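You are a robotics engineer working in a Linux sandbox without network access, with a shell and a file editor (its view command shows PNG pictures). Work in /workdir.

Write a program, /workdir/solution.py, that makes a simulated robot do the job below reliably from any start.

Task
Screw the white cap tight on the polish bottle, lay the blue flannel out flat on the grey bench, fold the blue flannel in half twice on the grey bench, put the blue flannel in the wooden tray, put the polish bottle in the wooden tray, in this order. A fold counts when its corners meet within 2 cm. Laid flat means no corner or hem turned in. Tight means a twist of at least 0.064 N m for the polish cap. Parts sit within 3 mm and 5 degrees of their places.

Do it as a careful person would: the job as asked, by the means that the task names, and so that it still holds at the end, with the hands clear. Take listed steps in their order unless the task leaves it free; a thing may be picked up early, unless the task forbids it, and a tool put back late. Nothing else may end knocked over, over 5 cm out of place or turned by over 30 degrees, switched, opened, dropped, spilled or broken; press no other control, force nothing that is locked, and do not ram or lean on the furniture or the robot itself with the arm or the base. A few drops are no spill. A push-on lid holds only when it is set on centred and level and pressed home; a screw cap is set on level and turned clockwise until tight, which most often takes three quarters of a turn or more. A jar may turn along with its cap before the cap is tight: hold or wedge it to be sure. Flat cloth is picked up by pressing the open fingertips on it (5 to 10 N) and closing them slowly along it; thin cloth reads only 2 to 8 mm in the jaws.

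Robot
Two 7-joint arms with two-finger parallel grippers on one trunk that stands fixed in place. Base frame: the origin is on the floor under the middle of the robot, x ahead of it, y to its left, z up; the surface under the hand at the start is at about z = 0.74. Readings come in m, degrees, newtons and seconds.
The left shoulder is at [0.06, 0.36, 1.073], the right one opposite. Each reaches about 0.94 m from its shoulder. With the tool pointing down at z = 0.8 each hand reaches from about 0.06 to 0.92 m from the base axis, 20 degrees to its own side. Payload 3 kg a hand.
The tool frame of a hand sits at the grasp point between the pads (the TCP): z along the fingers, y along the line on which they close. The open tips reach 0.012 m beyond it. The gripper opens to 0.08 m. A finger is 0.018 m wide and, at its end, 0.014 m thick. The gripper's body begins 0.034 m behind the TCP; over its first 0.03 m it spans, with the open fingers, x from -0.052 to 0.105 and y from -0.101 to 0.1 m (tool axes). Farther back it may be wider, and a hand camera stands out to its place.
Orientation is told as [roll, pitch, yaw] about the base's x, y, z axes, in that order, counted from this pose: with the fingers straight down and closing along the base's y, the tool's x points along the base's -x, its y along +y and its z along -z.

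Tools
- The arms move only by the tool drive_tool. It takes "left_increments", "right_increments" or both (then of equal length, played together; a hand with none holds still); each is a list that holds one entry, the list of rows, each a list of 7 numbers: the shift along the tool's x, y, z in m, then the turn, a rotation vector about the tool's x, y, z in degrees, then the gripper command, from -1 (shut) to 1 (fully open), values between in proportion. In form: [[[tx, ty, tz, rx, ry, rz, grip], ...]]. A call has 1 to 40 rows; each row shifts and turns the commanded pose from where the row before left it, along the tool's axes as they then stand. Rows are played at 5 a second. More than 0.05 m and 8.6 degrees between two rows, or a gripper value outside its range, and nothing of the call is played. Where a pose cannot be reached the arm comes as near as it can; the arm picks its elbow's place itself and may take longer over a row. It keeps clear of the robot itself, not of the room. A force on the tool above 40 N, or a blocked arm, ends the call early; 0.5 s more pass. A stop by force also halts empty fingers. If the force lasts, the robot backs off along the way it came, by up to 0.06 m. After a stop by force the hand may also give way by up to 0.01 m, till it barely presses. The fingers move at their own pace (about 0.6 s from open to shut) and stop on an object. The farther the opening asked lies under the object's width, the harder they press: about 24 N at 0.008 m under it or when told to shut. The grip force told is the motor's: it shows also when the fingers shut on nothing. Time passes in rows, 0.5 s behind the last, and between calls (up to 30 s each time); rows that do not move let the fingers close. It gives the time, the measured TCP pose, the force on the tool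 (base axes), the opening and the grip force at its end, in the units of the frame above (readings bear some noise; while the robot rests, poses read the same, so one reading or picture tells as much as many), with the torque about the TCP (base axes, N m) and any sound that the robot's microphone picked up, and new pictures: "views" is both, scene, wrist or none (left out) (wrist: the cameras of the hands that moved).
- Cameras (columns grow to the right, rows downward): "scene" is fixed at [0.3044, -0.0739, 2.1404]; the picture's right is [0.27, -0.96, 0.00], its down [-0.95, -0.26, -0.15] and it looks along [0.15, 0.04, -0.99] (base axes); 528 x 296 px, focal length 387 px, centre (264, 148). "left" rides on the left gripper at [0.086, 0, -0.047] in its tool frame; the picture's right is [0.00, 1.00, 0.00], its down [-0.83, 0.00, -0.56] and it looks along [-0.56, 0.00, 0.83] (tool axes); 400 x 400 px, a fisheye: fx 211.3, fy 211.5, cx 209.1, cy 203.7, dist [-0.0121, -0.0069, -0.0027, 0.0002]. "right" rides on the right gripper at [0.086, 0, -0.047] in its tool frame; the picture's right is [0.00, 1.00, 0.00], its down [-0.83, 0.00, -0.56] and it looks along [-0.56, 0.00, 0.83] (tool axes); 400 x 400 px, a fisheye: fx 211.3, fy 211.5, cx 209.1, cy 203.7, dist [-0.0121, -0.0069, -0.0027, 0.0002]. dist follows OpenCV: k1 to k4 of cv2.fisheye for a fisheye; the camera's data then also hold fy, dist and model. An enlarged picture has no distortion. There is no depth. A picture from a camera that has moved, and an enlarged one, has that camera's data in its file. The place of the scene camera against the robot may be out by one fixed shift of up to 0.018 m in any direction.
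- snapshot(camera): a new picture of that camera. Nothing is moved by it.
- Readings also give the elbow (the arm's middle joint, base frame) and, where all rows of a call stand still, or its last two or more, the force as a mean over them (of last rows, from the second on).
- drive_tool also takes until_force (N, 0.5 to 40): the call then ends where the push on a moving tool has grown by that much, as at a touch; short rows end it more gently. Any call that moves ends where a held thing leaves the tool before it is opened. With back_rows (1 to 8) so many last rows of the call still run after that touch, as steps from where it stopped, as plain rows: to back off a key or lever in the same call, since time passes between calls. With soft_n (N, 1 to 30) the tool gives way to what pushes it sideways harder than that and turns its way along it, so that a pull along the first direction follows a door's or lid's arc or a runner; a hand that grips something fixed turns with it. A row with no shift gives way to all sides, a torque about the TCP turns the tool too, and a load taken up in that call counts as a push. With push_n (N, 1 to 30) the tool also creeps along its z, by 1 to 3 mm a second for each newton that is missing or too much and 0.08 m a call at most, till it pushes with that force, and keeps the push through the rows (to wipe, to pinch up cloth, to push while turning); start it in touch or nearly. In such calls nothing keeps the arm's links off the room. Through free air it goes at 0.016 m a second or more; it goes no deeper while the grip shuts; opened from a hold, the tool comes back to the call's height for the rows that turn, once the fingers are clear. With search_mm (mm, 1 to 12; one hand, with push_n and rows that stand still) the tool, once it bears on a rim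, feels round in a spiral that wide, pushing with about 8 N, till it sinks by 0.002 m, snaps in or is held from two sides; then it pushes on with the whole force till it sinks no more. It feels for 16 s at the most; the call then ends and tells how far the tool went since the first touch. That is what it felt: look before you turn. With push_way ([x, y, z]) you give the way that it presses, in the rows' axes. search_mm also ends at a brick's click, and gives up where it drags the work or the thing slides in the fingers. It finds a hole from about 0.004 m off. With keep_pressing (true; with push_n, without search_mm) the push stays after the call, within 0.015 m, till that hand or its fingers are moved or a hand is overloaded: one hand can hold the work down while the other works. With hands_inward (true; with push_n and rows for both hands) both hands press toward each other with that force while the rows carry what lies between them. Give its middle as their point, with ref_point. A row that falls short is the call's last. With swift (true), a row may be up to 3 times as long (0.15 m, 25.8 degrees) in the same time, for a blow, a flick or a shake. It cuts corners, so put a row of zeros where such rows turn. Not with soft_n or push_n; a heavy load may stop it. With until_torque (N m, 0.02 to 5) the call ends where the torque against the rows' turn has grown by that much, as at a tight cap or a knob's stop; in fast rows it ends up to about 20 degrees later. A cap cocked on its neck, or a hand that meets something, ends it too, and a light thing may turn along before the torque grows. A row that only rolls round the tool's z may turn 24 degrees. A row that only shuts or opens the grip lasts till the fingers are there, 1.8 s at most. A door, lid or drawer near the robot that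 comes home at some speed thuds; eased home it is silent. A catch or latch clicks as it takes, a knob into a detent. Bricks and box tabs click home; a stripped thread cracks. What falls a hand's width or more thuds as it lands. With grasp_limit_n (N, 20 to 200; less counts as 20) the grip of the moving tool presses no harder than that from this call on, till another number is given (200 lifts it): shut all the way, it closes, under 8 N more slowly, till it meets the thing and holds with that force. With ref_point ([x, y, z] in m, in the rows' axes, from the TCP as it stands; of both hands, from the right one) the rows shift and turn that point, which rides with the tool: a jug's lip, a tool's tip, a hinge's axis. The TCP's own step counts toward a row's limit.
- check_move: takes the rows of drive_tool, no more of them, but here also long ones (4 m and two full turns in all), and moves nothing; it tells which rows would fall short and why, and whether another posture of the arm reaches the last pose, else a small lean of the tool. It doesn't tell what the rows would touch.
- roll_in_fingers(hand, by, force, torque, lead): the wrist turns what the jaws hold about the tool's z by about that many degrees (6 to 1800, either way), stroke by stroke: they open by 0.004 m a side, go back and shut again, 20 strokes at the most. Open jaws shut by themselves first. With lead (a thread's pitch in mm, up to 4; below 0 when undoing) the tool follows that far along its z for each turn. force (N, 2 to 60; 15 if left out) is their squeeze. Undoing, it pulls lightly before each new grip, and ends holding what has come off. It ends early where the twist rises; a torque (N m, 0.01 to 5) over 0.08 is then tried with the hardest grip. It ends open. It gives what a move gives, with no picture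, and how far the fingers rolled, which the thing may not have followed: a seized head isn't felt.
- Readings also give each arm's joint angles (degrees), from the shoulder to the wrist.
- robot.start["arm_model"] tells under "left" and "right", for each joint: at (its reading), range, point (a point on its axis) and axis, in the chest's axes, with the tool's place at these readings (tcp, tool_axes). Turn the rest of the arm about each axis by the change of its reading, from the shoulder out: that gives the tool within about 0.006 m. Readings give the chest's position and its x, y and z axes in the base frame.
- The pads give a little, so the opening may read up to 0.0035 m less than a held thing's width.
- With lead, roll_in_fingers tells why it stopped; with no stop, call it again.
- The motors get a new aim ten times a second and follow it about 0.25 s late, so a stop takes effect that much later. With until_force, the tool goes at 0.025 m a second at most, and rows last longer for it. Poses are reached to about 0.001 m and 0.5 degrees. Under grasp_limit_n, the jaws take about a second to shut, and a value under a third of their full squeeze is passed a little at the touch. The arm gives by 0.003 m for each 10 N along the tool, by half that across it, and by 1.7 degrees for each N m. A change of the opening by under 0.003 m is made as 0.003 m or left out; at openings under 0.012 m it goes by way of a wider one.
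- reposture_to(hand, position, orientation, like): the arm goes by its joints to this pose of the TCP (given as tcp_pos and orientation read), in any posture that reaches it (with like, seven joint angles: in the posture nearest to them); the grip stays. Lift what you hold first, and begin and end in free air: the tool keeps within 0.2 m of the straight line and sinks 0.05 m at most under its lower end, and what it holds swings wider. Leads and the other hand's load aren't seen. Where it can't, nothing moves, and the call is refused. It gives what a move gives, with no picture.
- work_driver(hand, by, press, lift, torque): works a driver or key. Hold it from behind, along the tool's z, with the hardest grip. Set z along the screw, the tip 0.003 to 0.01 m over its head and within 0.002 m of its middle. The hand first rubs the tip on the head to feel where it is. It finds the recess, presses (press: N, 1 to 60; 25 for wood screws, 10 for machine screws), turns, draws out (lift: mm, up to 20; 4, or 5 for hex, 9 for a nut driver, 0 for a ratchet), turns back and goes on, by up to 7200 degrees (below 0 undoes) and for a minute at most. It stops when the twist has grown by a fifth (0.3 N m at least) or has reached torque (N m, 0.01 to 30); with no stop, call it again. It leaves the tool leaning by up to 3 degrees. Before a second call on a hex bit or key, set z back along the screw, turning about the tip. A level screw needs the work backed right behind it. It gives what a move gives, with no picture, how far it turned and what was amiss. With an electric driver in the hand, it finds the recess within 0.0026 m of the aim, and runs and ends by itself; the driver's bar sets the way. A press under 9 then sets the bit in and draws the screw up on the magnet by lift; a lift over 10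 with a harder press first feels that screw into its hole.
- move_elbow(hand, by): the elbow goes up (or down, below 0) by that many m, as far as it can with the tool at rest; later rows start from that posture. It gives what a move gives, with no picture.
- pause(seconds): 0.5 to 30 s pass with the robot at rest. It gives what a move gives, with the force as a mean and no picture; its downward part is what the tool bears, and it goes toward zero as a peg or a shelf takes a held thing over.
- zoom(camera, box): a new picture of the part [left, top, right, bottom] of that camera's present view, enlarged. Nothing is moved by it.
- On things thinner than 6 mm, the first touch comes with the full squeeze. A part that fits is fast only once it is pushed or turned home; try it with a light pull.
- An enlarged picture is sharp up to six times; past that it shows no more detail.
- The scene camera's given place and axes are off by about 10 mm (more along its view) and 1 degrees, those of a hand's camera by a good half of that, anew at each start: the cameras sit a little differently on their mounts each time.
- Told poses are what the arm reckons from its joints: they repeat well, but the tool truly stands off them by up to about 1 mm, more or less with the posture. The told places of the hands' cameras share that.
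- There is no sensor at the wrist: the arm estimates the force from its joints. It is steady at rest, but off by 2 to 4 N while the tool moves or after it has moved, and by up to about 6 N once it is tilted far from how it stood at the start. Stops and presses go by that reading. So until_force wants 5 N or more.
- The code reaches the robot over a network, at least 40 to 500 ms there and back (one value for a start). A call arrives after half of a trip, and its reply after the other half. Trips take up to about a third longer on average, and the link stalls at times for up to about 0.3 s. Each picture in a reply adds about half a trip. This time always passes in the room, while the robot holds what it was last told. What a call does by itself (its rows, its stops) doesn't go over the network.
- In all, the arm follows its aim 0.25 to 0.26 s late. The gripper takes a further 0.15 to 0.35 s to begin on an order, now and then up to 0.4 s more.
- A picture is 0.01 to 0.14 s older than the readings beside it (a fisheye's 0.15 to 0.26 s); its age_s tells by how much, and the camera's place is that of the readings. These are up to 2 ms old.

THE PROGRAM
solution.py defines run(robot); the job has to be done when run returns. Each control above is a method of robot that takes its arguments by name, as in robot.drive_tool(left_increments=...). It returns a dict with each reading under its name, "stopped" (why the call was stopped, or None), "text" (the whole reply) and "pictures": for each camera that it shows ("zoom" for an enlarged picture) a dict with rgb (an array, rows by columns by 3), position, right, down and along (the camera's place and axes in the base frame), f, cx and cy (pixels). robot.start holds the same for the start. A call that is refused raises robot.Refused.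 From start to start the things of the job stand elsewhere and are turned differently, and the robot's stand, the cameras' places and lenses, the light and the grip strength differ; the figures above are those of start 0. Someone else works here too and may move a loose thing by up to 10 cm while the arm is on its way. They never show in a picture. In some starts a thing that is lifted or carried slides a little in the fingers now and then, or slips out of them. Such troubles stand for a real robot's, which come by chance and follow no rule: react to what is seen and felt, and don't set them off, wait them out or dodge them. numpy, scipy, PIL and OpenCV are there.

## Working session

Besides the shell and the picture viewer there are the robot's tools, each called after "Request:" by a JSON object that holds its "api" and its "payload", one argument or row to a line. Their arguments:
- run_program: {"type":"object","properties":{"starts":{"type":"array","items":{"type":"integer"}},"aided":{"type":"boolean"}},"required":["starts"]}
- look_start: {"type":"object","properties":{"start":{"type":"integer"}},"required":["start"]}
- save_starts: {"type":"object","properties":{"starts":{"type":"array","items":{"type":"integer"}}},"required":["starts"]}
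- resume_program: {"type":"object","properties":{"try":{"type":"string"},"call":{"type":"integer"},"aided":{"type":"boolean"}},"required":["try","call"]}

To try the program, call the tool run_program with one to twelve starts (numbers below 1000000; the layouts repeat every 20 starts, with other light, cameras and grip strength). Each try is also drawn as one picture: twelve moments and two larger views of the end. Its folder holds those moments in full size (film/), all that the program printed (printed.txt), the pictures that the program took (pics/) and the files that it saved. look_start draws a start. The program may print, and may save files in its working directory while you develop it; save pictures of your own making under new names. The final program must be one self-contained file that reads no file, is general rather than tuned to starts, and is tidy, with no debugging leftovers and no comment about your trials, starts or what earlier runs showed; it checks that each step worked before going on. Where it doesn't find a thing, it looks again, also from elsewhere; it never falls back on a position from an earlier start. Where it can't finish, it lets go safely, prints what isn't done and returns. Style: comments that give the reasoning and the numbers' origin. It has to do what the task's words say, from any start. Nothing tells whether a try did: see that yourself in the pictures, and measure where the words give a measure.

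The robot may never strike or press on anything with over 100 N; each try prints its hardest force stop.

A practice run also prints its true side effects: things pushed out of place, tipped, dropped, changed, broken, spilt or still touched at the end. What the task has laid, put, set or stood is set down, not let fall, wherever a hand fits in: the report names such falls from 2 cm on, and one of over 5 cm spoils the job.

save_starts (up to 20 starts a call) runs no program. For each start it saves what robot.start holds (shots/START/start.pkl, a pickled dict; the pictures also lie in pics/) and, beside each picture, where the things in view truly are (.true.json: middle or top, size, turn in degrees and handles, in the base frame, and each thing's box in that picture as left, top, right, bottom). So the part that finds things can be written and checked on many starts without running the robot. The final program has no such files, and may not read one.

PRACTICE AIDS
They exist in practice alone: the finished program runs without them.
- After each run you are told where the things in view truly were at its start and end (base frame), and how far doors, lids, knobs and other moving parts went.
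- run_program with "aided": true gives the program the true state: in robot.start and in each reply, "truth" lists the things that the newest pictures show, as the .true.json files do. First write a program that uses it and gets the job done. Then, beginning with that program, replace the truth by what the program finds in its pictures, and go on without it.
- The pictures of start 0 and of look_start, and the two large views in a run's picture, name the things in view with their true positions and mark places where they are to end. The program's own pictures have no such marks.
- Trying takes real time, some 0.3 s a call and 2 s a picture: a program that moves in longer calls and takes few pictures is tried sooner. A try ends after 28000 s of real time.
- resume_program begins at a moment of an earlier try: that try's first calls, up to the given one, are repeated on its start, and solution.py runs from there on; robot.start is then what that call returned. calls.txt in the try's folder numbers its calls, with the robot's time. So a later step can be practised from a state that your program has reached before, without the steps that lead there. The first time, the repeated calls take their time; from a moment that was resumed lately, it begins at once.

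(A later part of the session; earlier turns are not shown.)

View /workdir/dev/m.png

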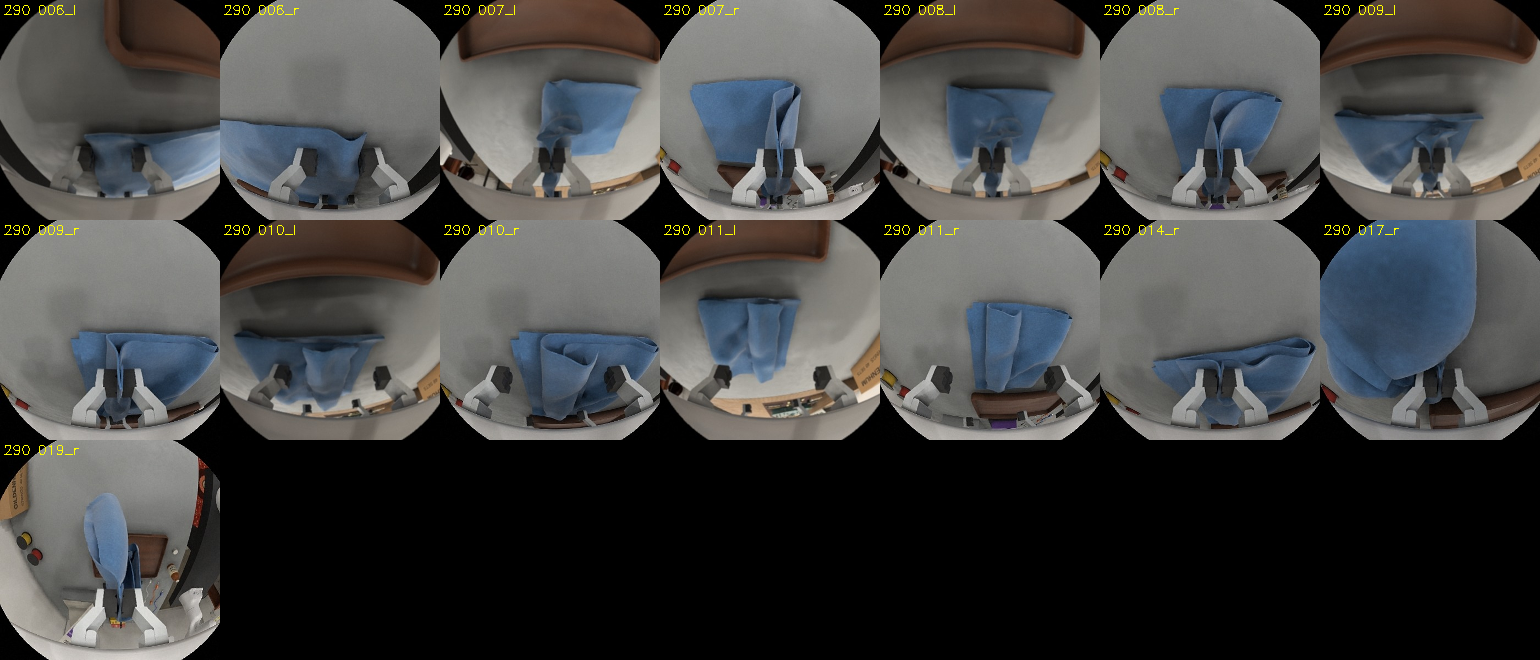

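```bash
cd /workdir; grep -v '^[S#]' runs/051_start290/log.txt | cut -c1-420 | sed -n 3,8p; sed -n 1,12p runs/051_start290/calls.txt | cut -c1-300;  grep -v '^[S#]' runs/045_start290/log.txt | cut -c1-420 | sed -n 2,6p; grep -h "stroke.*stopped" runs/03*/log.txt runs/040*/log.txt | cut -c1-200 | head; grep -h "stroke" runs/03*/log.txt runs/040*/log.txt | wc -l
```

```text
3 fold_end:1192 t187+2.8(4) l[0.378, -0.226, 0.765][3, 0, -94] w45.8 F[4, 2, -1] r[0.371, -0.364, 0.766][-4, 0, 86] w46.4 F[0, 1, 0]  
4 fold_end:1194 t189+2.2(5) l[0.377, -0.226, 0.754][3, 0, -94] w46.1 F[1, 1, 1] stopped in row 7 (left hand): the force on the tool changed by as much as was asked; the commanded pose now li 
5 fold_end:1194 t191+2.3(7) r[0.371, -0.364, 0.754][-3, 0, 86] w46.4 F[-1, 0, 2] stopped in row 8 (right hand): the force on the tool changed by as much as was asked; the commanded pose now l 
6 fold_end:1196 t198+6.7(26) l[0.376, -0.227, 0.754][2, 0, -94] w35.4 F[2, 1, 1] r[0.37, -0.364, 0.754][-3, 0, 87] w34.2 F[-1, 0, 3] stopped in row 5 (right hand): the force on the tool passed its limit at 40 N (the readings are from after the 
7 carry:961 t201+3.1(16) l[0.519, -0.236, 0.856][0, 0, -94] w2.3 F[1, 0, -1] r[0.509, -0.372, 0.855][0, 0, 87] w3.2 F[-1, 1, -1]  
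8 carry:961 t203+2.5(12) l[0.592, -0.241, 0.826][1, -1, -92] w2.3 F[2, 2, 0] r[0.587, -0.379, 0.826][0, 0, 88] w3.2 F[0, 0, -2]  
1 1.8 s drive_tool
2 3.3 s drive_tool
3 5.4 s drive_tool
4 7.5 s drive_tool
5 9.6 s drive_tool
6 11.6 s drive_tool
7 13.8 s drive_tool
8 16.1 s drive_tool
9 16.4 s zoom
10 16.8 s check_move
11 19.9 s drive_tool
12 20.9 s drive_tool
2 press:696 t178+1.1(1) r[0.4, -0.368, 0.768][0, 0, 90] w60.3 F[0, 0, 0]  
3 press:697 t180+2.5(4) r[0.399, -0.368, 0.755][0, 0, 90] w60.3 F[1, 0, 1] stopped in row 9 (right hand): the force on the tool changed by as much as was asked; the commanded pose now l 
4 grip_test:1243 t182+1.4(5) r[0.399, -0.368, 0.755][0, 0, 90] w55.4 F[1, 1, 3] stopped in row 4 (right hand): the force on the tool passed its limit at 40 N (the readings are from after the 
5 grip_test:1245 t184+2.3(4) r[0.419, -0.369, 0.815][0, 0, 90] w0.0 F[0, 0, -2]  
6 grip_test:1247 t188+3.8(3) r[0.418, -0.368, 0.839][0, 0, 90] w80.0 F[0, 1, -2]  
173 stroke:698 t331+1.3(3) r[0.697, -0.377, 0.754][0, 0, 45] w4.1 F[-1, 0, 0] stopped in row 4 (right hand): the force on the tool passed its limit at 40 N (the readings are from after the 
61 stroke:704 t138+5.6(18) l[0.606, -0.131, 0.754][0, 0, -96] w3.0 F[-2, 0, 2] stopped in row 13 (left hand): the held thing left the tool; the commanded pose is now the measured one 
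70 stroke:704 t178+10.7(36) r[0.504, -0.178, 0.756][0, 0, -96] w8.1 F[-2, 3, -1] stopped in row 20 (right hand): the held thing left the tool; the commanded pose is now the measured one 
75 stroke:704 t192+7.1(24) r[0.581, -0.228, 0.755][0, 0, -95] w8.7 F[0, 2, 4] stopped in row 20 (right hand): the held thing left the tool; the commanded pose is now the measured one 
472
```

```bash
cd /workdir; grep -n -B6 -A3 "^S flat" runs/033_start290/log.txt | cut -c1-220; for r in 040_start803 040_start749 040_start834 040_start778; do grep -A0 -B8 "^S flat" runs/$r/log.txt | grep -E "^S flat|survey|cal" | cut -c1-160; grep -E "^cal|# mount" runs/$r/log.txt | cut -c1-260; done
```

```text
66-# sheet [0.391, 0.311, 0.003] [0.002, 0.005, 0.004, 0.011] [0.0, 0.0, 0.0, 0.0] [[0.304, -0.193], [0.286, -0.502], [0.683, -0.526], [0.689, -0.213]]
67-55 survey:623 t113+2.6(3) r[0.649, -0.275, 1.115][0, 0, 135] w34.2 F[0, 0, -1]  
68-56 survey:623 t114+1.4(3) r[0.65, -0.277, 1.114][0, 0, 135] w34.2 F[0, 0, -1]  
69-57 survey:623 t116+1.4(2) r[0.649, -0.276, 1.116][0, 0, 135] w34.2 F[0, 0, -1]  
70-58 survey:623 t117+1.5(2) r[0.65, -0.276, 1.115][0, 0, 135] w34.2 F[0, 1, 0]  
71-60 survey:623 t123+6.0(7) r[0.454, -0.324, 1.115][0, 0, -45] w34.2 F[0, 0, -1]  
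72:S flat [[0.304, -0.189, 0.745], [0.288, -0.503, 0.741], [0.679, -0.527, 0.745], [0.693, -0.222, 0.741]] 0.99 0.747 sides [0.314, 0.392, 0.305, 0.39]
73-# mount [-9.3, -3.0, 4.7, 2.4, -3.3, 0.5] 3.4 [[-1.0, -3.0], [-2.0, 3.0], [3.0, 3.0], [-4.0, 11.0]]
74-62 fold_once:960 t129+5.7(6) l[0.495, -0.218, 0.764][0, 0, -92] w45.8 F[0, 2, 0] r[0.483, -0.497, 0.764][0, 0, 87] w46.1 F[0, 0, -1]  
75-63 fold_once:963 t131+2.3(5) l[0.495, -0.218, 0.755][0, 0, -93] w45.8 F[0, 0, 2] stopped in row 8 (left hand): the force on the tool changed by as much as was asked; the commanded pose now li 
47 survey:629 t106+2.7(3) r[0.567, -0.201, 1.115][0, 0, 0] w79.5 F[-1, 2, 1]  
49 survey:629 t109+3.0(3) r[0.573, -0.382, 1.114][0, 0, 0] w79.5 F[-2, 2, 1]  
50 survey:629 t110+1.5(3) r[0.576, -0.382, 1.115][0, 0, 0] w79.5 F[-1, 1, -1]  
51 survey:629 t112+1.5(2) r[0.577, -0.383, 1.115][0, 0, 0] w79.5 F[-1, 2, -1]  
52 survey:629 t113+1.6(3) r[0.576, -0.382, 1.116][0, 0, 0] w79.5 F[0, 0, 0]  
54 survey:629 t120+6.2(7) r[0.678, -0.213, 1.116][0, 0, 180] w79.5 F[-1, -1, 2]  
S flat [[0.441, -0.036, 0.741], [0.424, -0.349, 0.741], [0.814, -0.378, 0.747], [0.826, -0.078, 0.741]] 0.99 0.751 sides [0.313, 0.391, 0.3, 0.387]
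cal {'left': [1.5, 1.1, 6.7, 0.4, 2.0, -0.7], 'right': [-5.3, 4.2, 3.1, -8.3, -0.2, 4.3]} {'left': array([-0.03095245, -0.01752329], dtype=float32), 'right': array([ 0.00284767, -0.03339005], dtype=float32)}
# mount [-5.0, 2.8, 3.4, -20.3, -5.2, -4.3] 5.2 [[-0.0, -0.0], [-3.0, 6.0], [2.0, -1.0], [6.0, 11.0]]
48 survey:629 t102+2.6(3) r[0.508, -0.269, 1.115][0, 0, 0] w80.0 F[-1, 0, 0]  
50 survey:629 t105+2.4(2) r[0.544, -0.432, 1.115][0, 0, 0] w80.0 F[1, 0, 0]  
51 survey:629 t106+1.3(2) r[0.545, -0.429, 1.116][0, 0, 0] w80.0 F[1, 0, 0]  
52 survey:629 t107+1.3(2) r[0.543, -0.43, 1.115][0, 0, 0] w80.0 F[1, 0, 0]  
53 survey:629 t109+1.3(2) r[0.549, -0.43, 1.115][0, 0, 0] w80.0 F[0, 0, 0]  
55 survey:629 t115+5.9(6) r[0.655, -0.259, 1.115][0, 0, 180] w80.0 F[0, 0, 0]  
S flat [[0.41, -0.096, 0.741], [0.391, -0.408, 0.741], [0.781, -0.443, 0.747], [0.795, -0.135, 0.742]] 0.99 0.752 sides [0.313, 0.392, 0.308, 0.387]
cal {'left': [0.8, 1.2, -8.3, 9.4, -2.0, -8.3], 'right': [-8.6, -0.6, 4.5, -21.0, -0.5, 16.2]} {'left': array([ 0.01887274, -0.0496757 ], dtype=float32), 'right': array([-0.00154424, -0.05314875], dtype=float32)}
# mount [-8.7, -0.2, 4.0, 0.5, 5.1, 6.4] 24.5 [[1.0, -1.0], [-5.0, 5.0], [-1.0, -2.0], [5.0, 3.0]]
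38 survey:629 t81+2.6(4) r[0.509, -0.308, 1.116][0, 0, 135] w34.4 F[3, 0, 0]  
40 survey:629 t83+2.2(3) r[0.401, -0.418, 1.114][0, 0, 135] w34.4 F[2, 0, 0]  
41 survey:629 t85+1.3(2) r[0.396, -0.416, 1.115][0, 0, 135] w34.4 F[1, -1, 0]  
42 survey:629 t86+1.2(2) r[0.394, -0.415, 1.115][0, 0, 135] w34.4 F[2, -1, 1]  
43 survey:629 t87+1.3(2) r[0.392, -0.414, 1.115][0, 0, 135] w34.4 F[2, -1, 1]  
45 survey:629 t93+5.8(6) r[0.447, -0.228, 1.116][0, 0, -45] w34.4 F[0, -1, -1]  
S flat [[0.297, -0.092, 0.741], [0.28, -0.404, 0.741], [0.67, -0.432, 0.747], [0.683, -0.129, 0.742]] 0.98 0.753 sides [0.312, 0.391, 0.303, 0.388]
cal {'left': [6.7, -1.4, -6.2, 0.9, -0.3, -0.1], 'right': [-9.5, 6.1, 5.1, -7.4, -0.5, 2.6]} {'left': array([-0.04516792, -0.01739025], dtype=float32), 'right': array([ 0.02270317, -0.05635071], dtype=float32)}
# mount [-9.7, 5.5, 4.7, -13.0, 4.9, -1.2] 5.4 [[1.0, -3.0], [-4.0, 2.0], [-2.0, -7.0], [1.0, 5.0]]
62 survey:629 t153+3.0(4) r[0.518, -0.255, 1.115][0, 0, 0] w79.8 F[2, -1, 2]  
64 survey:629 t156+3.6(3) r[0.534, -0.435, 1.115][0, 0, 0] w79.8 F[1, 0, 2]  
65 survey:629 t158+1.7(2) r[0.54, -0.434, 1.115][0, 0, 0] w79.8 F[0, 0, 2]  
66 survey:629 t160+1.9(2) r[0.541, -0.435, 1.114][0, 0, 0] w79.8 F[0, 0, 3]  
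67 survey:629 t162+1.8(2) r[0.542, -0.435, 1.115][0, 0, 0] w79.8 F[-2, 0, 1]  
69 survey:629 t169+6.8(6) r[0.644, -0.264, 1.115][0, 0, 180] w79.8 F[-1, 1, 2]  
S flat [[0.403, -0.088, 0.741], [0.385, -0.398, 0.741], [0.774, -0.436, 0.746], [0.793, -0.132, 0.745]] 0.99 0.748 sides [0.311, 0.391, 0.305, 0.392]
cal {'left': [-5.2, 2.5, 8.6, 2.5, 1.2, -2.9], 'right': [-4.2, -3.3, 2.7, -8.1, -0.1, 7.5]} {'left': array([ 0.00236797, -0.0156703 ], dtype=float32), 'right': array([ 0.02923059, -0.0504446 ], dtype=float32)}
# mount [-4.4, -4.1, 2.2, -11.4, 6.8, 0.5] 3.8 [[2.0, -1.0], [-6.0, 3.0], [-1.0, 0.0], [-0.0, 9.0]]
```

```bash
cd /workdir; ls; ls dev src; wc -l src/*.py dev/*.py; cat src/a_motion.py
```

```text
dev
pics
runs
shots
solution.py
src
start0
dev:
acc.py
ba.py
box.py
cal.py
cor.py
end.py
exp.py
exp029.py
exp030.py
exp034.py
exp040.py
exp043.py
exp044.py
exp048.py
exp_fold_conv.py
exp_mid1.py
flat9.py
fs.py
hook.py
keeps.py
lay.py
lib0.py
lib1.py
lib2.py
looks.pkl
looks.py
looks_all.py
m.png
m2.png
mk.sh
mock.py
mont.py
names.py
ov.py
ov0.png
ov1.png
pair.py
pm.py
site0.py
src.py
src_031
src_033
src_034
src_040
st.py
t1.py
t10.py
t11.py
t12.py
t13.py
t14.py
t2.py
t3.py
t4.py
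t5.py
t6.py
t7.py
t8.py
t9.py
var.py
vis.py

src:
a_motion.py
b_vision.py
c_cloth.py
   191 src/a_motion.py
   367 src/b_vision.py
   548 src/c_cloth.py
     8 dev/acc.py
    43 dev/ba.py
    23 dev/box.py
    38 dev/cal.py
    58 dev/cor.py
    49 dev/end.py
     9 dev/exp.py
   101 dev/exp029.py
    39 dev/exp030.py
    18 dev/exp034.py
    10 dev/exp040.py
     7 dev/exp043.py
    22 dev/exp044.py
     9 dev/exp048.py
    29 dev/exp_fold_conv.py
    43 dev/exp_mid1.py
    24 dev/flat9.py
     9 dev/fs.py
    31 dev/hook.py
    17 dev/keeps.py
    13 dev/lay.py
    59 dev/lib0.py
    62 dev/lib1.py
    94 dev/lib2.py
    11 dev/looks.py
    11 dev/looks_all.py
    85 dev/mock.py
    14 dev/mont.py
    17 dev/names.py
    16 dev/ov.py
    34 dev/pair.py
    16 dev/pm.py
    14 dev/site0.py
     9 dev/src.py
    14 dev/st.py
     9 dev/t1.py
    10 dev/t10.py
    21 dev/t11.py
    17 dev/t12.py
    14 dev/t13.py
     8 dev/t14.py
    11 dev/t2.py
     9 dev/t3.py
    10 dev/t4.py
    14 dev/t5.py
    29 dev/t6.py
     9 dev/t7.py
     5 dev/t8.py
    14 dev/t9.py
     2 dev/var.py
    19 dev/vis.py
  2363 total
import cv2
import numpy as np
from scipy.ndimage import gaussian_filter1d
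from scipy.optimize import least_squares
from scipy.spatial.transform import Rotation

LEFT, RIGHT = HANDS = ("left", "right")
SIDE = {LEFT: 1, RIGHT: -1}
OTHER = {LEFT: RIGHT, RIGHT: LEFT}
SHOULDER = {h: np.array([0.06, 0.36 * SIDE[h], 1.073]) for h in HANDS}
BENCH = 0.74            # height of the bench top
TIPS = 0.012            # the fingertips reach this far beyond the TCP
CLEAR = 0.88            # TCP height at which the tips pass over all loose things


class Failed(Exception):
    """A step could not be done; the text says which."""


# ---------------------------------------------------------------- geometry

def unit(v):
    return np.asarray(v, float) / np.linalg.norm(v)


def bearing(v):
    return float(np.degrees(np.arctan2(v[1], v[0])))


def heading(angle):
    return np.array([np.cos(np.radians(angle)), np.sin(np.radians(angle))])


def leftward(v):
    return np.array([-v[1], v[0]])


def wrap(angle):
    return (angle + 180) % 360 - 180


def pose(xy, z, yaw, lean=(0, 0)):
    """A hand's pose: TCP, yaw (not wrapped, so it tells the way the wrist is wound) and
    lean (level direction in which the fingers point, times their angle from straight down)."""
    return np.array([xy[0], xy[1], z, yaw, lean[0], lean[1]], float)


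def moved(q, by=(0, 0), up=0.0, z=None, yaw=None, lean=None):
    return pose(q[:2] + by, q[2] + up if z is None else z,
                q[3] if yaw is None else yaw, q[4:] if lean is None else lean)


def tool_axes(q):
    turn = (Rotation.from_rotvec([q[5], -q[4], 0], degrees=True)
            * Rotation.from_euler("z", q[3], degrees=True))
    return turn.as_matrix() @ np.diag([-1.0, 1.0, -1.0])


def outward(hand, xy):
    return unit(np.asarray(xy)[:2] - SHOULDER[hand][:2])


def yaw_fits(hand, xy, yaw, margin=12):
    """The last joint turns from -209 to 119 degrees, counted from the arm's direction."""
    return -209 + margin <= SIDE[hand] * (yaw - bearing(outward(hand, xy))) <= 119 - margin


def stretch(hand, q):
    """From the shoulder to the wrist's middle, which by the arm model lies 0.21 m behind
    the TCP and 0.088 m beside the tool's axis."""
    axis = tool_axes(q)[:, 2]
    arm = q[:3] - 0.21 * axis - SHOULDER[hand]
    along = arm @ axis
    return np.hypot(along, np.linalg.norm(arm - along * axis) - 0.088)


def in_reach(hand, q, spare=0.008):
    """The elbow's range lets the wrist be 0.213 to 0.719 m from the shoulder."""
    return 0.213 + 2 * spare <= stretch(hand, q) <= 0.719 - spare


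def reaching(hand, q, most=45, way=None):
    """The pose, leaned just so far that the arm reaches it; None if `most` degrees won't do."""
    if way is None:
        way = outward(hand, q) * (1 if stretch(hand, q) > 0.4 else -1)
    for angle in range(most + 1):
        leaned = moved(q, lean=q[4:] + angle * way)
        if in_reach(hand, leaned):
            return leaned
    return None


def kept_over(q, height):
    """The pose, raised so far that the gripper's body and camera stay above this height."""
    corners = np.array([[x, y, z] for x, side, z in ((-0.052, 0.03, -0.034), (-0.032, 0.1, -0.034),
                                                     (0.032, 0.1, -0.034), (0.11, 0.02, -0.04))
                        for y in (-side, side)])
    return moved(q, z=max(q[2], height - (corners @ tool_axes(q)[2]).min()))


def fitting_yaw(hand, xy, yaw, near):
    """The yaw, give or take whole turns, that the wrist can take and that is nearest to `near`."""
    fits = [y for y in wrap(yaw) + np.array([-360, 0, 360]) if yaw_fits(hand, xy, y)]
    return min(fits, key=lambda y: abs(y - near), default=None)


# ---------------------------------------------------------------- motion

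class Arms:
    """Drives the hands through way points: a pose, (pose, opening) or (None, opening).
    A pose that is too far or too near for the arm is leaned into its reach."""

    def __init__(self, robot):
        self.robot = robot
        self.pose, self.width = {}, {}
        self.note(robot.start)
        self.opening = {h: 0.0 if robot.start[h + "_grasp_force"] > 3 else min(0.08, self.width[h])
                        for h in HANDS}

    def note(self, reply):
        self.reply = reply
        for hand in HANDS:
            if hand + "_tcp_pos" not in reply:
                continue
            tcp = np.array(reply[hand + "_tcp_pos"])
            turn = Rotation.from_euler("xyz", reply[hand + "_orientation"], degrees=True)
            fingers = turn.apply([0, 0, -1.0])
            level = max(np.hypot(*fingers[:2]), 1e-9)
            lean = fingers[:2] / level * np.degrees(np.arctan2(level, -fingers[2]))
            upright = Rotation.from_rotvec([lean[1], -lean[0], 0], degrees=True).inv() * turn
            wound = bearing(outward(hand, tcp)) + SIDE[hand] * reply[hand + "_joint angles"][6]
            yaw = wound + wrap(upright.as_rotvec(degrees=True)[2] - wound)
            self.pose[hand] = pose(tcp, tcp[2], yaw, lean)
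            self.width[hand] = reply[hand + "_width"]
        return reply

    def rows(self, paths, step, turn):
        here = {h: self.pose[h] for h in paths}
        opening = dict(self.opening)
        rows = {h: [] for h in paths}
        for k in range(max(map(len, paths.values()))):
            way = {}
            for hand, path in paths.items():
                point = path[min(k, len(path) - 1)]
                goal, width = point if isinstance(point, tuple) else (point, None)
                leaned = None if goal is None else reaching(hand, goal)
                way[hand] = np.zeros(6) if goal is None else (goal if leaned is None else leaned) - here[hand]
                opening[hand] = opening[hand] if width is None else width
            count = int(np.ceil(max(1, *(max(np.linalg.norm(w[:3]) / step, np.linalg.norm(w[3:]) / turn)
                                         for w in way.values()))))
            for hand in paths:
                for _ in range(count):
                    axes = tool_axes(here[hand])
                    here[hand] = here[hand] + way[hand] / count
                    spin = Rotation.from_matrix(axes.T @ tool_axes(here[hand])).as_rotvec(degrees=True)
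                    shift = axes.T @ way[hand][:3] / count
                    rows[hand].append([float(v) for v in (*shift, *spin, opening[hand] / 0.04 - 1)])
        return rows

    def can(self, paths):
        """Whether the arms reach the whole way without meeting each other or the trunk."""
        rows = self.rows(paths, 0.1, 20)
        reply = self.robot.check_move(**{h + "_increments": [r[:40]] for h, r in rows.items()})
        return "short" not in reply["text"]

    def go(self, paths, step=0.045, turn=7.5, look=False, **options):
        """True if the way was gone to its end."""
        rows = self.rows(paths, step, turn)
        if look:
            # a still row lets the arm settle, as the picture is older than the readings
            rows = {h: r + [[0.0] * 6 + r[-1][6:]] for h, r in rows.items()}
        count = len(next(iter(rows.values())))
        for first in range(0, count, 40):
            part = {h + "_increments": [r[first:first + 40]] for h, r in rows.items()}
            if look and first + 40 >= count:
                part["views"] = "wrist"
            reply = self.note(self.robot.drive_tool(**part, **options))
            for hand in paths:
                self.opening[hand] = (rows[hand][first:first + 40][-1][6] + 1) * 0.04
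            if reply["stopped"] or "out of reach" in reply["text"]:
                return False
        return True

    def must(self, paths, **options):
        if not self.go(paths, **options):
            raise Blocked(self.reply["stopped"] or "a pose was out of reach")


class Blocked(Failed):
    """A move ended early."""
```

```bash
cd /workdir; cat src/b_vision.py
```

```text
# ---------------------------------------------------------------- cameras

def project(picture, points):
    ray = np.asarray(points, float) - picture["position"]
    x, y, z = ray @ picture["right"], ray @ picture["down"], ray @ picture["along"]
    if picture.get("model") == "fisheye":
        radius = np.hypot(x, y) + 1e-12
        angle = np.arctan2(radius, z)
        scale = angle * np.polyval([*picture["dist"][::-1], 1], angle ** 2) / radius
    else:
        scale = 1 / np.maximum(z, 1e-6)
    return np.stack([picture["cx"] + picture["f"] * x * scale,
                     picture["cy"] + picture.get("fy", picture["f"]) * y * scale], -1)


def remounted(picture, error):
    """The picture with its camera shifted and turned by the mount's error, given in tool axes."""
    axes, change = picture["tool"], error - picture.get("error", 0)
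    turn = Rotation.from_rotvec(axes @ change[3:]).as_matrix()
    return dict(picture, error=error, position=picture["position"] + axes @ change[:3],
                **{name: turn @ picture[name] for name in ("right", "down", "along")})


def find_pads(pictures, tcp):
    """The last picture, a point on each open pad, and the pixels at which these show.

    The pads are the only thing that is dark in pictures from different places. The point is where
    a pad's end meets its innermost bulge, at (0.0065, +-0.0368, 0.011) in the tool frame."""
    axes = pictures[-1]["tool"]
    grey = np.max([p["rgb"].mean(2) / np.median(p["rgb"][100:300, 100:300]) for p in pictures], 0)
    grey = cv2.GaussianBlur(grey, (0, 0), 0.7)
    seen = []
    for side in (-1, 1):
        corner = project(pictures[-1], tcp + axes @ [0, side * 0.043, 0.003]).astype(int) - 45
        patch = cv2.resize(grey[corner[1]:corner[1] + 90, corner[0]:corner[0] + 90], None,
                           fx=4, fy=4, interpolation=cv2.INTER_CUBIC)
        dark = patch < 0.52 * np.percentile(patch, 4) + 0.48 * np.median(patch)
        dark = cv2.morphologyEx(dark.astype("u1"), cv2.MORPH_OPEN, disc(25))
        _, labels, stats, middles = cv2.connectedComponentsWithStats(dark)
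        weight = stats[1:, cv2.CC_STAT_AREA] / (1 + ((middles[1:] - 180) ** 2).sum(1) / 100 ** 2)
        if len(weight) == 0:
            return None
        rows, columns = np.nonzero(labels == 1 + np.argmax(weight))
        if not 8000 < len(rows) < 30000:        # a pad covers about 28 x 42 px, here 4 times enlarged
            return None
        end = np.percentile(rows, 2)
        bulge = np.percentile(columns[rows < end + 104], 50 - 48 * side)
        seen.append(corner + (np.array([bulge, end]) + 0.5) / 4 - 0.5)
    marks = tcp + np.array([[0.0065, -0.0368, 0.011], [0.0065, 0.0368, 0.011]]) @ axes.T
    return pictures[-1], marks, np.array(seen)


def fit_mount(pads, views=()):
    """The mount's error that best explains where the pads show and, in `views`, the same points
    on the bench as (picture, places). Returns it with the points' true places and the misfit."""
    spread = np.repeat([0.005, 0.009], 3)       # of the mounts: half the scene camera's, in m and radians
    known = [(pads[0], pads[1], pads[2])] if pads else []
    shown = [(picture, project(picture, on_bench(places))) for picture, places in views]

    def misfit(x):
        off = [(project(remounted(p, x[:6]), marks) - seen) / 0.7 for p, marks, seen in known]
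        off += [(project(remounted(p, x[:6]), on_bench(x[6:])) - seen) / 0.4 for p, seen in shown]
        return np.concatenate([x[:6] / spread] + [part.ravel() for part in off])

    fit = least_squares(misfit, np.append(np.zeros(6), views[0][1] if views else []), x_scale=0.005)
    return fit.x[:6], fit.x[6:].reshape(-1, 2), fit.cost


def on_bench(places, z=BENCH + 0.002):
    places = np.reshape(places, (-1, 2))
    return np.c_[places, np.full(len(places), z)]


def disc(size):
    return cv2.getStructuringElement(cv2.MORPH_ELLIPSE, (size, size))


class Plan:
    """A picture redrawn as seen from straight above, true to scale at one height."""

    def __init__(self, pictures, middle, half, z=BENCH + 0.002, grain=0.001):
        self.grain, self.z = grain, z
        self.origin = np.asarray(middle, float)[:2] - half
        size = np.round(2 * np.broadcast_to(half, 2) / grain).astype(int)
        self.xy = self.place(np.stack(np.meshgrid(np.arange(size[0]), np.arange(size[1])), -1))
        points = np.dstack([self.xy, np.full(self.xy.shape[:2], z)])
        self.rgb = np.zeros((size[1], size[0], 3), "f4")
        self.seen = np.zeros((size[1], size[0]), bool)
        for picture in pictures:
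            pixel = project(picture, points).astype("f4")
            height, width = picture["rgb"].shape[:2]
            inside = (pixel > 1).all(-1) & (pixel < [width - 2, height - 2]).all(-1)
            inside &= open_view(picture, points)
            rgb = cv2.remap(picture["rgb"], pixel[..., 0], pixel[..., 1], cv2.INTER_CUBIC)
            self.rgb[inside] = rgb[inside]
            self.seen |= inside

    def place(self, pixel):
        return self.origin + (np.asarray(pixel) + 0.5) * self.grain

    def tint(self, white):
        """Logarithms of red and of blue over green, less those of the grey bench."""
        return tints(cv2.GaussianBlur(self.rgb, (0, 0), 0.8)) - white

    def outlines(self, mask):
        """The outlines of a mask's blobs in the base frame, the largest first."""
        found = cv2.findContours(mask.astype("u1"), cv2.RETR_EXTERNAL, cv2.CHAIN_APPROX_NONE)[0]
        return [self.place(c[:, 0]) for c in sorted(found, key=cv2.contourArea, reverse=True)]


def open_view(picture, points):
    """Which points lie within the lens's circle and short of the fingers, 14 degrees below its axis."""
    ray = points - picture["position"]
    along = ray @ picture["along"]
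    return (along > 0.59 * np.linalg.norm(ray, axis=-1)) & (ray @ picture["down"] < 0.25 * along)


def tints(rgb):
    level = np.log(np.asarray(rgb, "f4") + 8)
    return level[..., [0, 2]] - level[..., [1]]


def area(outline):
    return cv2.contourArea(np.asarray(outline, "f4"))


# ---------------------------------------------------------------- the flannel in pictures

def blue_mask(plan, white):
    """The flannel is 0.75 bluer than red, so its edge lies at half that; the sheen on its
    ridges brings it down to 0.2. Teal things are no bluer than they are green."""
    tint = plan.tint(white)
    blueness = (tint[..., 1] - tint[..., 0]) * (plan.seen & (tint[..., 1] > 0.04))
    sheen = cv2.erode((blueness > 0.18).astype("u1"), disc(5))
    return cv2.morphologyEx((blueness > 0.38) | sheen, cv2.MORPH_CLOSE, disc(3))


def flannel_outline(plan, white):
    """The outline of the largest blue patch, a point each millimetre, counter-clockwise."""
    found = plan.outlines(blue_mask(plan, white))
    if not found or area(found[0]) < 0.02 ** 2:
        return None
    line = gaussian_filter1d(found[0], 1.0, axis=0, mode="wrap")
    if cv2.contourArea(line.astype("f4"), True) < 0:
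        line = line[::-1]
    line = np.vstack([line, line[:1]])
    length = np.append(0, np.cumsum(np.linalg.norm(np.diff(line, axis=0), axis=1)))
    steps = np.arange(0, length[-1], 0.001)
    return np.stack([np.interp(steps, length, line[:, k]) for k in (0, 1)], 1)


BLUNT = 3.0      # the flaw from which a bend no longer passes for a corner


class Corner:
    """A corner of an outline: tip, way (unit bisector, inward), angle, index on the outline,
    and flaw: about 1 or less for a cut corner lying flat, more for the rounded bend of a fold."""

    def __init__(self, outline, index):
        hems, bend = [], 0
        for side in (-1, 1):
            hem = outline[(index + side * np.arange(4, 25)) % len(outline)]
            middle = hem.mean(0)
            along, across = np.linalg.svd(hem - middle)[2]
            hems.append((middle, along * np.sign(along @ (middle - outline[index]))))
            bend = max(bend, np.abs((hem - middle) @ across).max())
        (a, along_a), (b, along_b) = hems
        self.tip = a + along_a * np.linalg.lstsq(np.c_[along_a, -along_b], b - a, rcond=None)[0][0]
        self.way = unit(along_a + along_b)
        self.angle = np.degrees(np.arccos(np.clip(along_a @ along_b, -1, 1)))
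        self.index = index
        blunt = np.linalg.norm(outline - self.tip, axis=1).min()
        self.flaw = abs(self.angle - 90) / 25 + bend / 0.001 + max(0, blunt - 0.002) / 0.002


def inner_angles(outline, arm):
    """The angle at each point of an outline, between the points `arm` millimetres to either side."""
    back, ahead = np.roll(outline, arm, 0) - outline, np.roll(outline, -arm, 0) - outline
    cross = ahead[:, 0] * back[:, 1] - ahead[:, 1] * back[:, 0]
    return np.degrees(np.arctan2(cross, (back * ahead).sum(1))) % 360


def corners_of(outline, arm=12, widest=135):
    """Where the outline bends outward by more than 45 degrees within `arm` millimetres."""
    angle = inner_angles(outline, arm)
    sharpest = np.min([np.roll(angle, k) for k in range(-arm, arm + 1)], 0)
    return [Corner(outline, i) for i in np.nonzero((angle < widest) & (angle == sharpest))[0]]


def holds_on(outline, point):
    """The places to pinch: corners, blunt bends, under which a corner is often tucked, and
    the place nearest to a point."""
    found = [c for c in corners_of(outline) if c.flaw < BLUNT]
    nearest = np.linalg.norm(outline - point, axis=1).argmin()
    for bend in corners_of(outline, 40) + [Corner(outline, nearest)]:
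        tip = outline[bend.index]
        if all(np.linalg.norm(c.tip - tip) > 0.035 for c in found):
            bend.tip, bend.flaw = tip, BLUNT
            bend.way = leftward(unit(outline[(bend.index + 25) % len(outline)] - outline[bend.index - 25]))
            found.append(bend)
    return found


class Sheet:
    """Straight lines through the four sides of an outline. Their `corners` come in the order
    near left, near right, far right, far left; `gaps` tells how far the cloth stays off each,
    `points` its angle there, and `dent` how far it strays from the lines elsewhere."""

    def __init__(self, outline):
        box = cv2.boxPoints(cv2.minAreaRect(outline.astype("f4"))).astype(float)
        box = box[np.argsort([(bearing(p - box.mean(0)) - 90) % 360 for p in box])]
        sides = np.roll(box, -1, 0) - box
        depths = np.array([(outline - a) @ leftward(unit(side)) for a, side in zip(box, sides)])
        normals, offsets = [], []
        for k, (a, side) in enumerate(zip(box, sides)):
            hem = outline[(depths.argmin(0) == k) & (np.abs((outline - a) @ side / (side @ side) - 0.5) < 0.38)]
            line = [*unit(side), *a]
            if len(hem) > 20:
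                line = cv2.fitLine((1000 * hem).astype("f4"), cv2.DIST_HUBER, 0, 0.01, 0.01).ravel() / [1, 1, 1000, 1000]
            normals.append(leftward(line[:2]))
            offsets.append(normals[-1] @ line[2:])
        normals, offsets = np.array(normals), np.array(offsets)
        self.place(np.array([np.linalg.lstsq(normals[[k - 1, k]], offsets[[k - 1, k]], rcond=None)[0]
                             for k in range(4)]))
        to_corners = np.linalg.norm(outline[:, None] - self.corners, axis=-1)
        self.gaps = to_corners.min(0)
        self.points = np.array([inner_angles(outline, 7)[near].min() for near in (to_corners < self.gaps + 0.002).T])
        self.dent = np.abs(outline @ normals.T - offsets).min(1)[to_corners.min(1) > 0.05].max(initial=0)
        self.outline = outline

    def place(self, corners):
        self.corners, self.middle = corners, corners.mean(0)
        lengthwise = (corners[2] + corners[3] - corners[0] - corners[1]) / 2
        self.ahead, self.length = unit(lengthwise), np.linalg.norm(lengthwise)
        self.left = leftward(self.ahead)
        self.width = (corners[0] + corners[3] - corners[1] - corners[2]) @ self.left / 2


def edge_along(outline, point, way):
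    """Where the outline is met on going from `point` along `way`, over a fingertip's width."""
    ahead, aside = ((outline - point) @ np.c_[way, leftward(way)]).T
    met = ahead[(np.abs(aside) < 0.008) & (ahead > 0)]
    if len(met) == 0:
        raise Failed("an edge of the flannel is not to be seen")
    return point + way * np.median(met[met < met.min() + 0.015])


# ---------------------------------------------------------------- the hard things in pictures

TRAY = np.array([0.32, 0.235])      # outside; its rim is 0.025 high and 0.005 thick
RIM, FLOOR = BENCH + 0.025, BENCH + 0.005
CAP_RADIUS, CAP_HEIGHT = 0.0125, 0.017
NECK = BENCH + 0.1055               # the white insert in the bottle's mouth, 0.0165 across
CAPPED = BENCH + 0.108              # the top of the cap once it is screwed down
BOTTLE_RADIUS = 0.021


def grey_mask(plan, white):
    """The bare bench: no tint, and neither much darker nor much lighter than most of it."""
    level = cv2.GaussianBlur(plan.rgb.mean(2), (0, 0), 0.8)
    plain = plan.seen & (np.abs(plan.tint(white)).max(2) < 0.07)
    usual = np.percentile(level[plain], 60) if plain.any() else 1
    return plain & (level > 0.55 * usual) & (level < 1.35 * usual)


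def front_edge(picture, white):
    """The x of the bench's front edge, where the largest grey patch ends toward the robot."""
    plan = Plan([picture], (0.42, picture["position"][1]), (0.27, 0.2), z=BENCH, grain=0.002)
    grey = cv2.morphologyEx(grey_mask(plan, white).astype("u1"), cv2.MORPH_OPEN, disc(9))
    _, labels, stats, _ = cv2.connectedComponentsWithStats(grey)
    bench = labels == 1 + np.argmax(stats[1:, cv2.CC_STAT_AREA])
    return plan.origin[0] + plan.grain * np.median(bench.argmax(1)[bench.any(1)])


class Tray:
    """`along` points down its length, away from the robot, and `across` to its left."""

    def __init__(self, middle, yaw):
        self.middle, self.along, self.across = np.array(middle), heading(yaw), heading(yaw + 90)
        self.right = self.at(0, -TRAY[1] / 2)[1] - TRAY[0] / 2 * abs(self.along[1])

    def at(self, along, across):
        return self.middle + along * self.along + across * self.across

    def local(self, points):
        return (np.asarray(points) - self.middle) @ np.c_[self.along, self.across]

    def outside(self, points):
        return (np.abs(self.local(points)) - TRAY / 2).max(-1)


def find_tray(picture, white):
    """Fits the tray's outline to a dark brown patch: red 0.37 over green, where the light
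    wood of the next bench has 0.17. The flannel may lie in it."""
    plan = Plan([picture], (0.7, picture["position"][1]), (0.38, 0.5), z=RIM, grain=0.002)
    tint = plan.tint(white)
    brown = plan.seen & (tint[..., 0] > 0.24) & (tint[..., 1] < -0.1)
    inner = cv2.erode(plan.seen.astype("u1"), disc(7))
    for outline in plan.outlines(cv2.morphologyEx(brown.astype("u1"), cv2.MORPH_CLOSE, disc(3)))[:3]:
        column, row = ((outline - plan.origin) / plan.grain).astype(int).T
        edge = outline[inner[row, column] > 0]
        middle, _, yaw = cv2.minAreaRect(outline.astype("f4"))
        if len(edge) < 150:
            continue
        fit = least_squares(lambda p: Tray(p[:2], p[2]).outside(edge) + 0.001, [*middle, (yaw + 45) % 90 - 45],
                            loss="cauchy", f_scale=0.004, x_scale=[0.01, 0.01, 3])
        tray = Tray(fit.x[:2], fit.x[2])
        on_rim = tray.local(edge[np.abs(fit.fun) < 0.008])
        if len(on_rim) > 0.5 * len(edge) and np.all(np.ptp(on_rim, axis=0) > (0.1, 0.21)):
            return tray
    return None


def white_discs(picture, white, middle, half, z, radius):
    """Middles of white discs of this radius at this height, the clearest first. A third of
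    the rim may be faint, since a cap's white wall adjoins its top on the camera's side."""
    plan = Plan([picture], middle, half, z, 0.0005 if half < 0.08 else 0.001)
    level = cv2.GaussianBlur(np.log(np.maximum(plan.rgb[..., 2], 0) + 8), (0, 0), 0.7)
    ways = heading(np.arange(0, 360, 15)).T

    def ring(image, size):
        return np.array([cv2.warpAffine(image, np.c_[np.eye(2), -way * size / plan.grain], image.shape[::-1])
                         for way in ways])

    score = np.sort(ring(level, radius - 0.003) - ring(level, radius + 0.003), 0)[8]
    plain = (plan.seen & (np.abs(plan.tint(white)).max(2) < 0.12)).astype("f4")
    score *= (ring(plain, radius / 2).mean(0) > 0.8) & (ring(plan.seen.astype("f4"), radius + 0.004).min(0) > 0.9)
    steps = ring(level, radius - 0.001) - ring(level, radius + 0.001)
    near = int(0.007 / plan.grain)
    peaks = np.argwhere((score > 0.1) & (score == cv2.dilate(score, disc(3 * near | 1))))
    found = []
    for row, column in sorted(peaks, key=lambda p: -score[tuple(p)]):
        part = np.s_[row - near:row + near + 1, column - near:column + near + 1]
        free = ways @ unit(plan.xy[row, column] - picture["position"][:2]) > -0.3
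        fit = np.tanh(steps[free][(np.s_[:], *part)] / 0.3).mean(0)
        weight = np.maximum(fit - 0.85 * fit.max(), 1e-6)
        found.append(np.average(plan.xy[part].reshape(-1, 2), 0, weight.ravel()))
    return found


def colours_at(picture, white, points):
    pixel = project(picture, points).astype("f4")[None]
    return tints(cv2.remap(picture["rgb"], pixel[..., 0], pixel[..., 1], cv2.INTER_LINEAR)[0]) - white


def circle(xy, radius, z):
    return np.array([[*(xy[:2] + radius * heading(a)), z] for a in range(0, 360, 15)])


def find_bottle(picture, white, middle, half, capped):
    """The bottle is a white top over an amber shoulder, 1.0 redder than blue; the tray has 0.6."""
    z, radius = (CAPPED, CAP_RADIUS) if capped else (NECK, 0.0082)
    for xy in white_discs(picture, white, middle, half, z, radius):
        tint = colours_at(picture, white, circle(xy, 0.017, BENCH + 0.075))
        if np.mean((tint[:, 0] - tint[:, 1] > 0.72) & (tint[:, 1] < -0.25)) > 0.5:
            return xy
    return None


def find_caps(picture, white, middle, half):
    """White discs with plain bench round them."""
    for xy in white_discs(picture, white, middle, half, BENCH + CAP_HEIGHT, CAP_RADIUS):
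        plain = [np.mean(np.abs(colours_at(picture, white, circle(xy, radius, z))).max(1) < 0.12)
                 for radius, z in ((0.017, BENCH + CAP_HEIGHT), (0.03, BENCH))]
        if plain[0] > 0.8 and plain[1] > 0.5:
            yield xy
```

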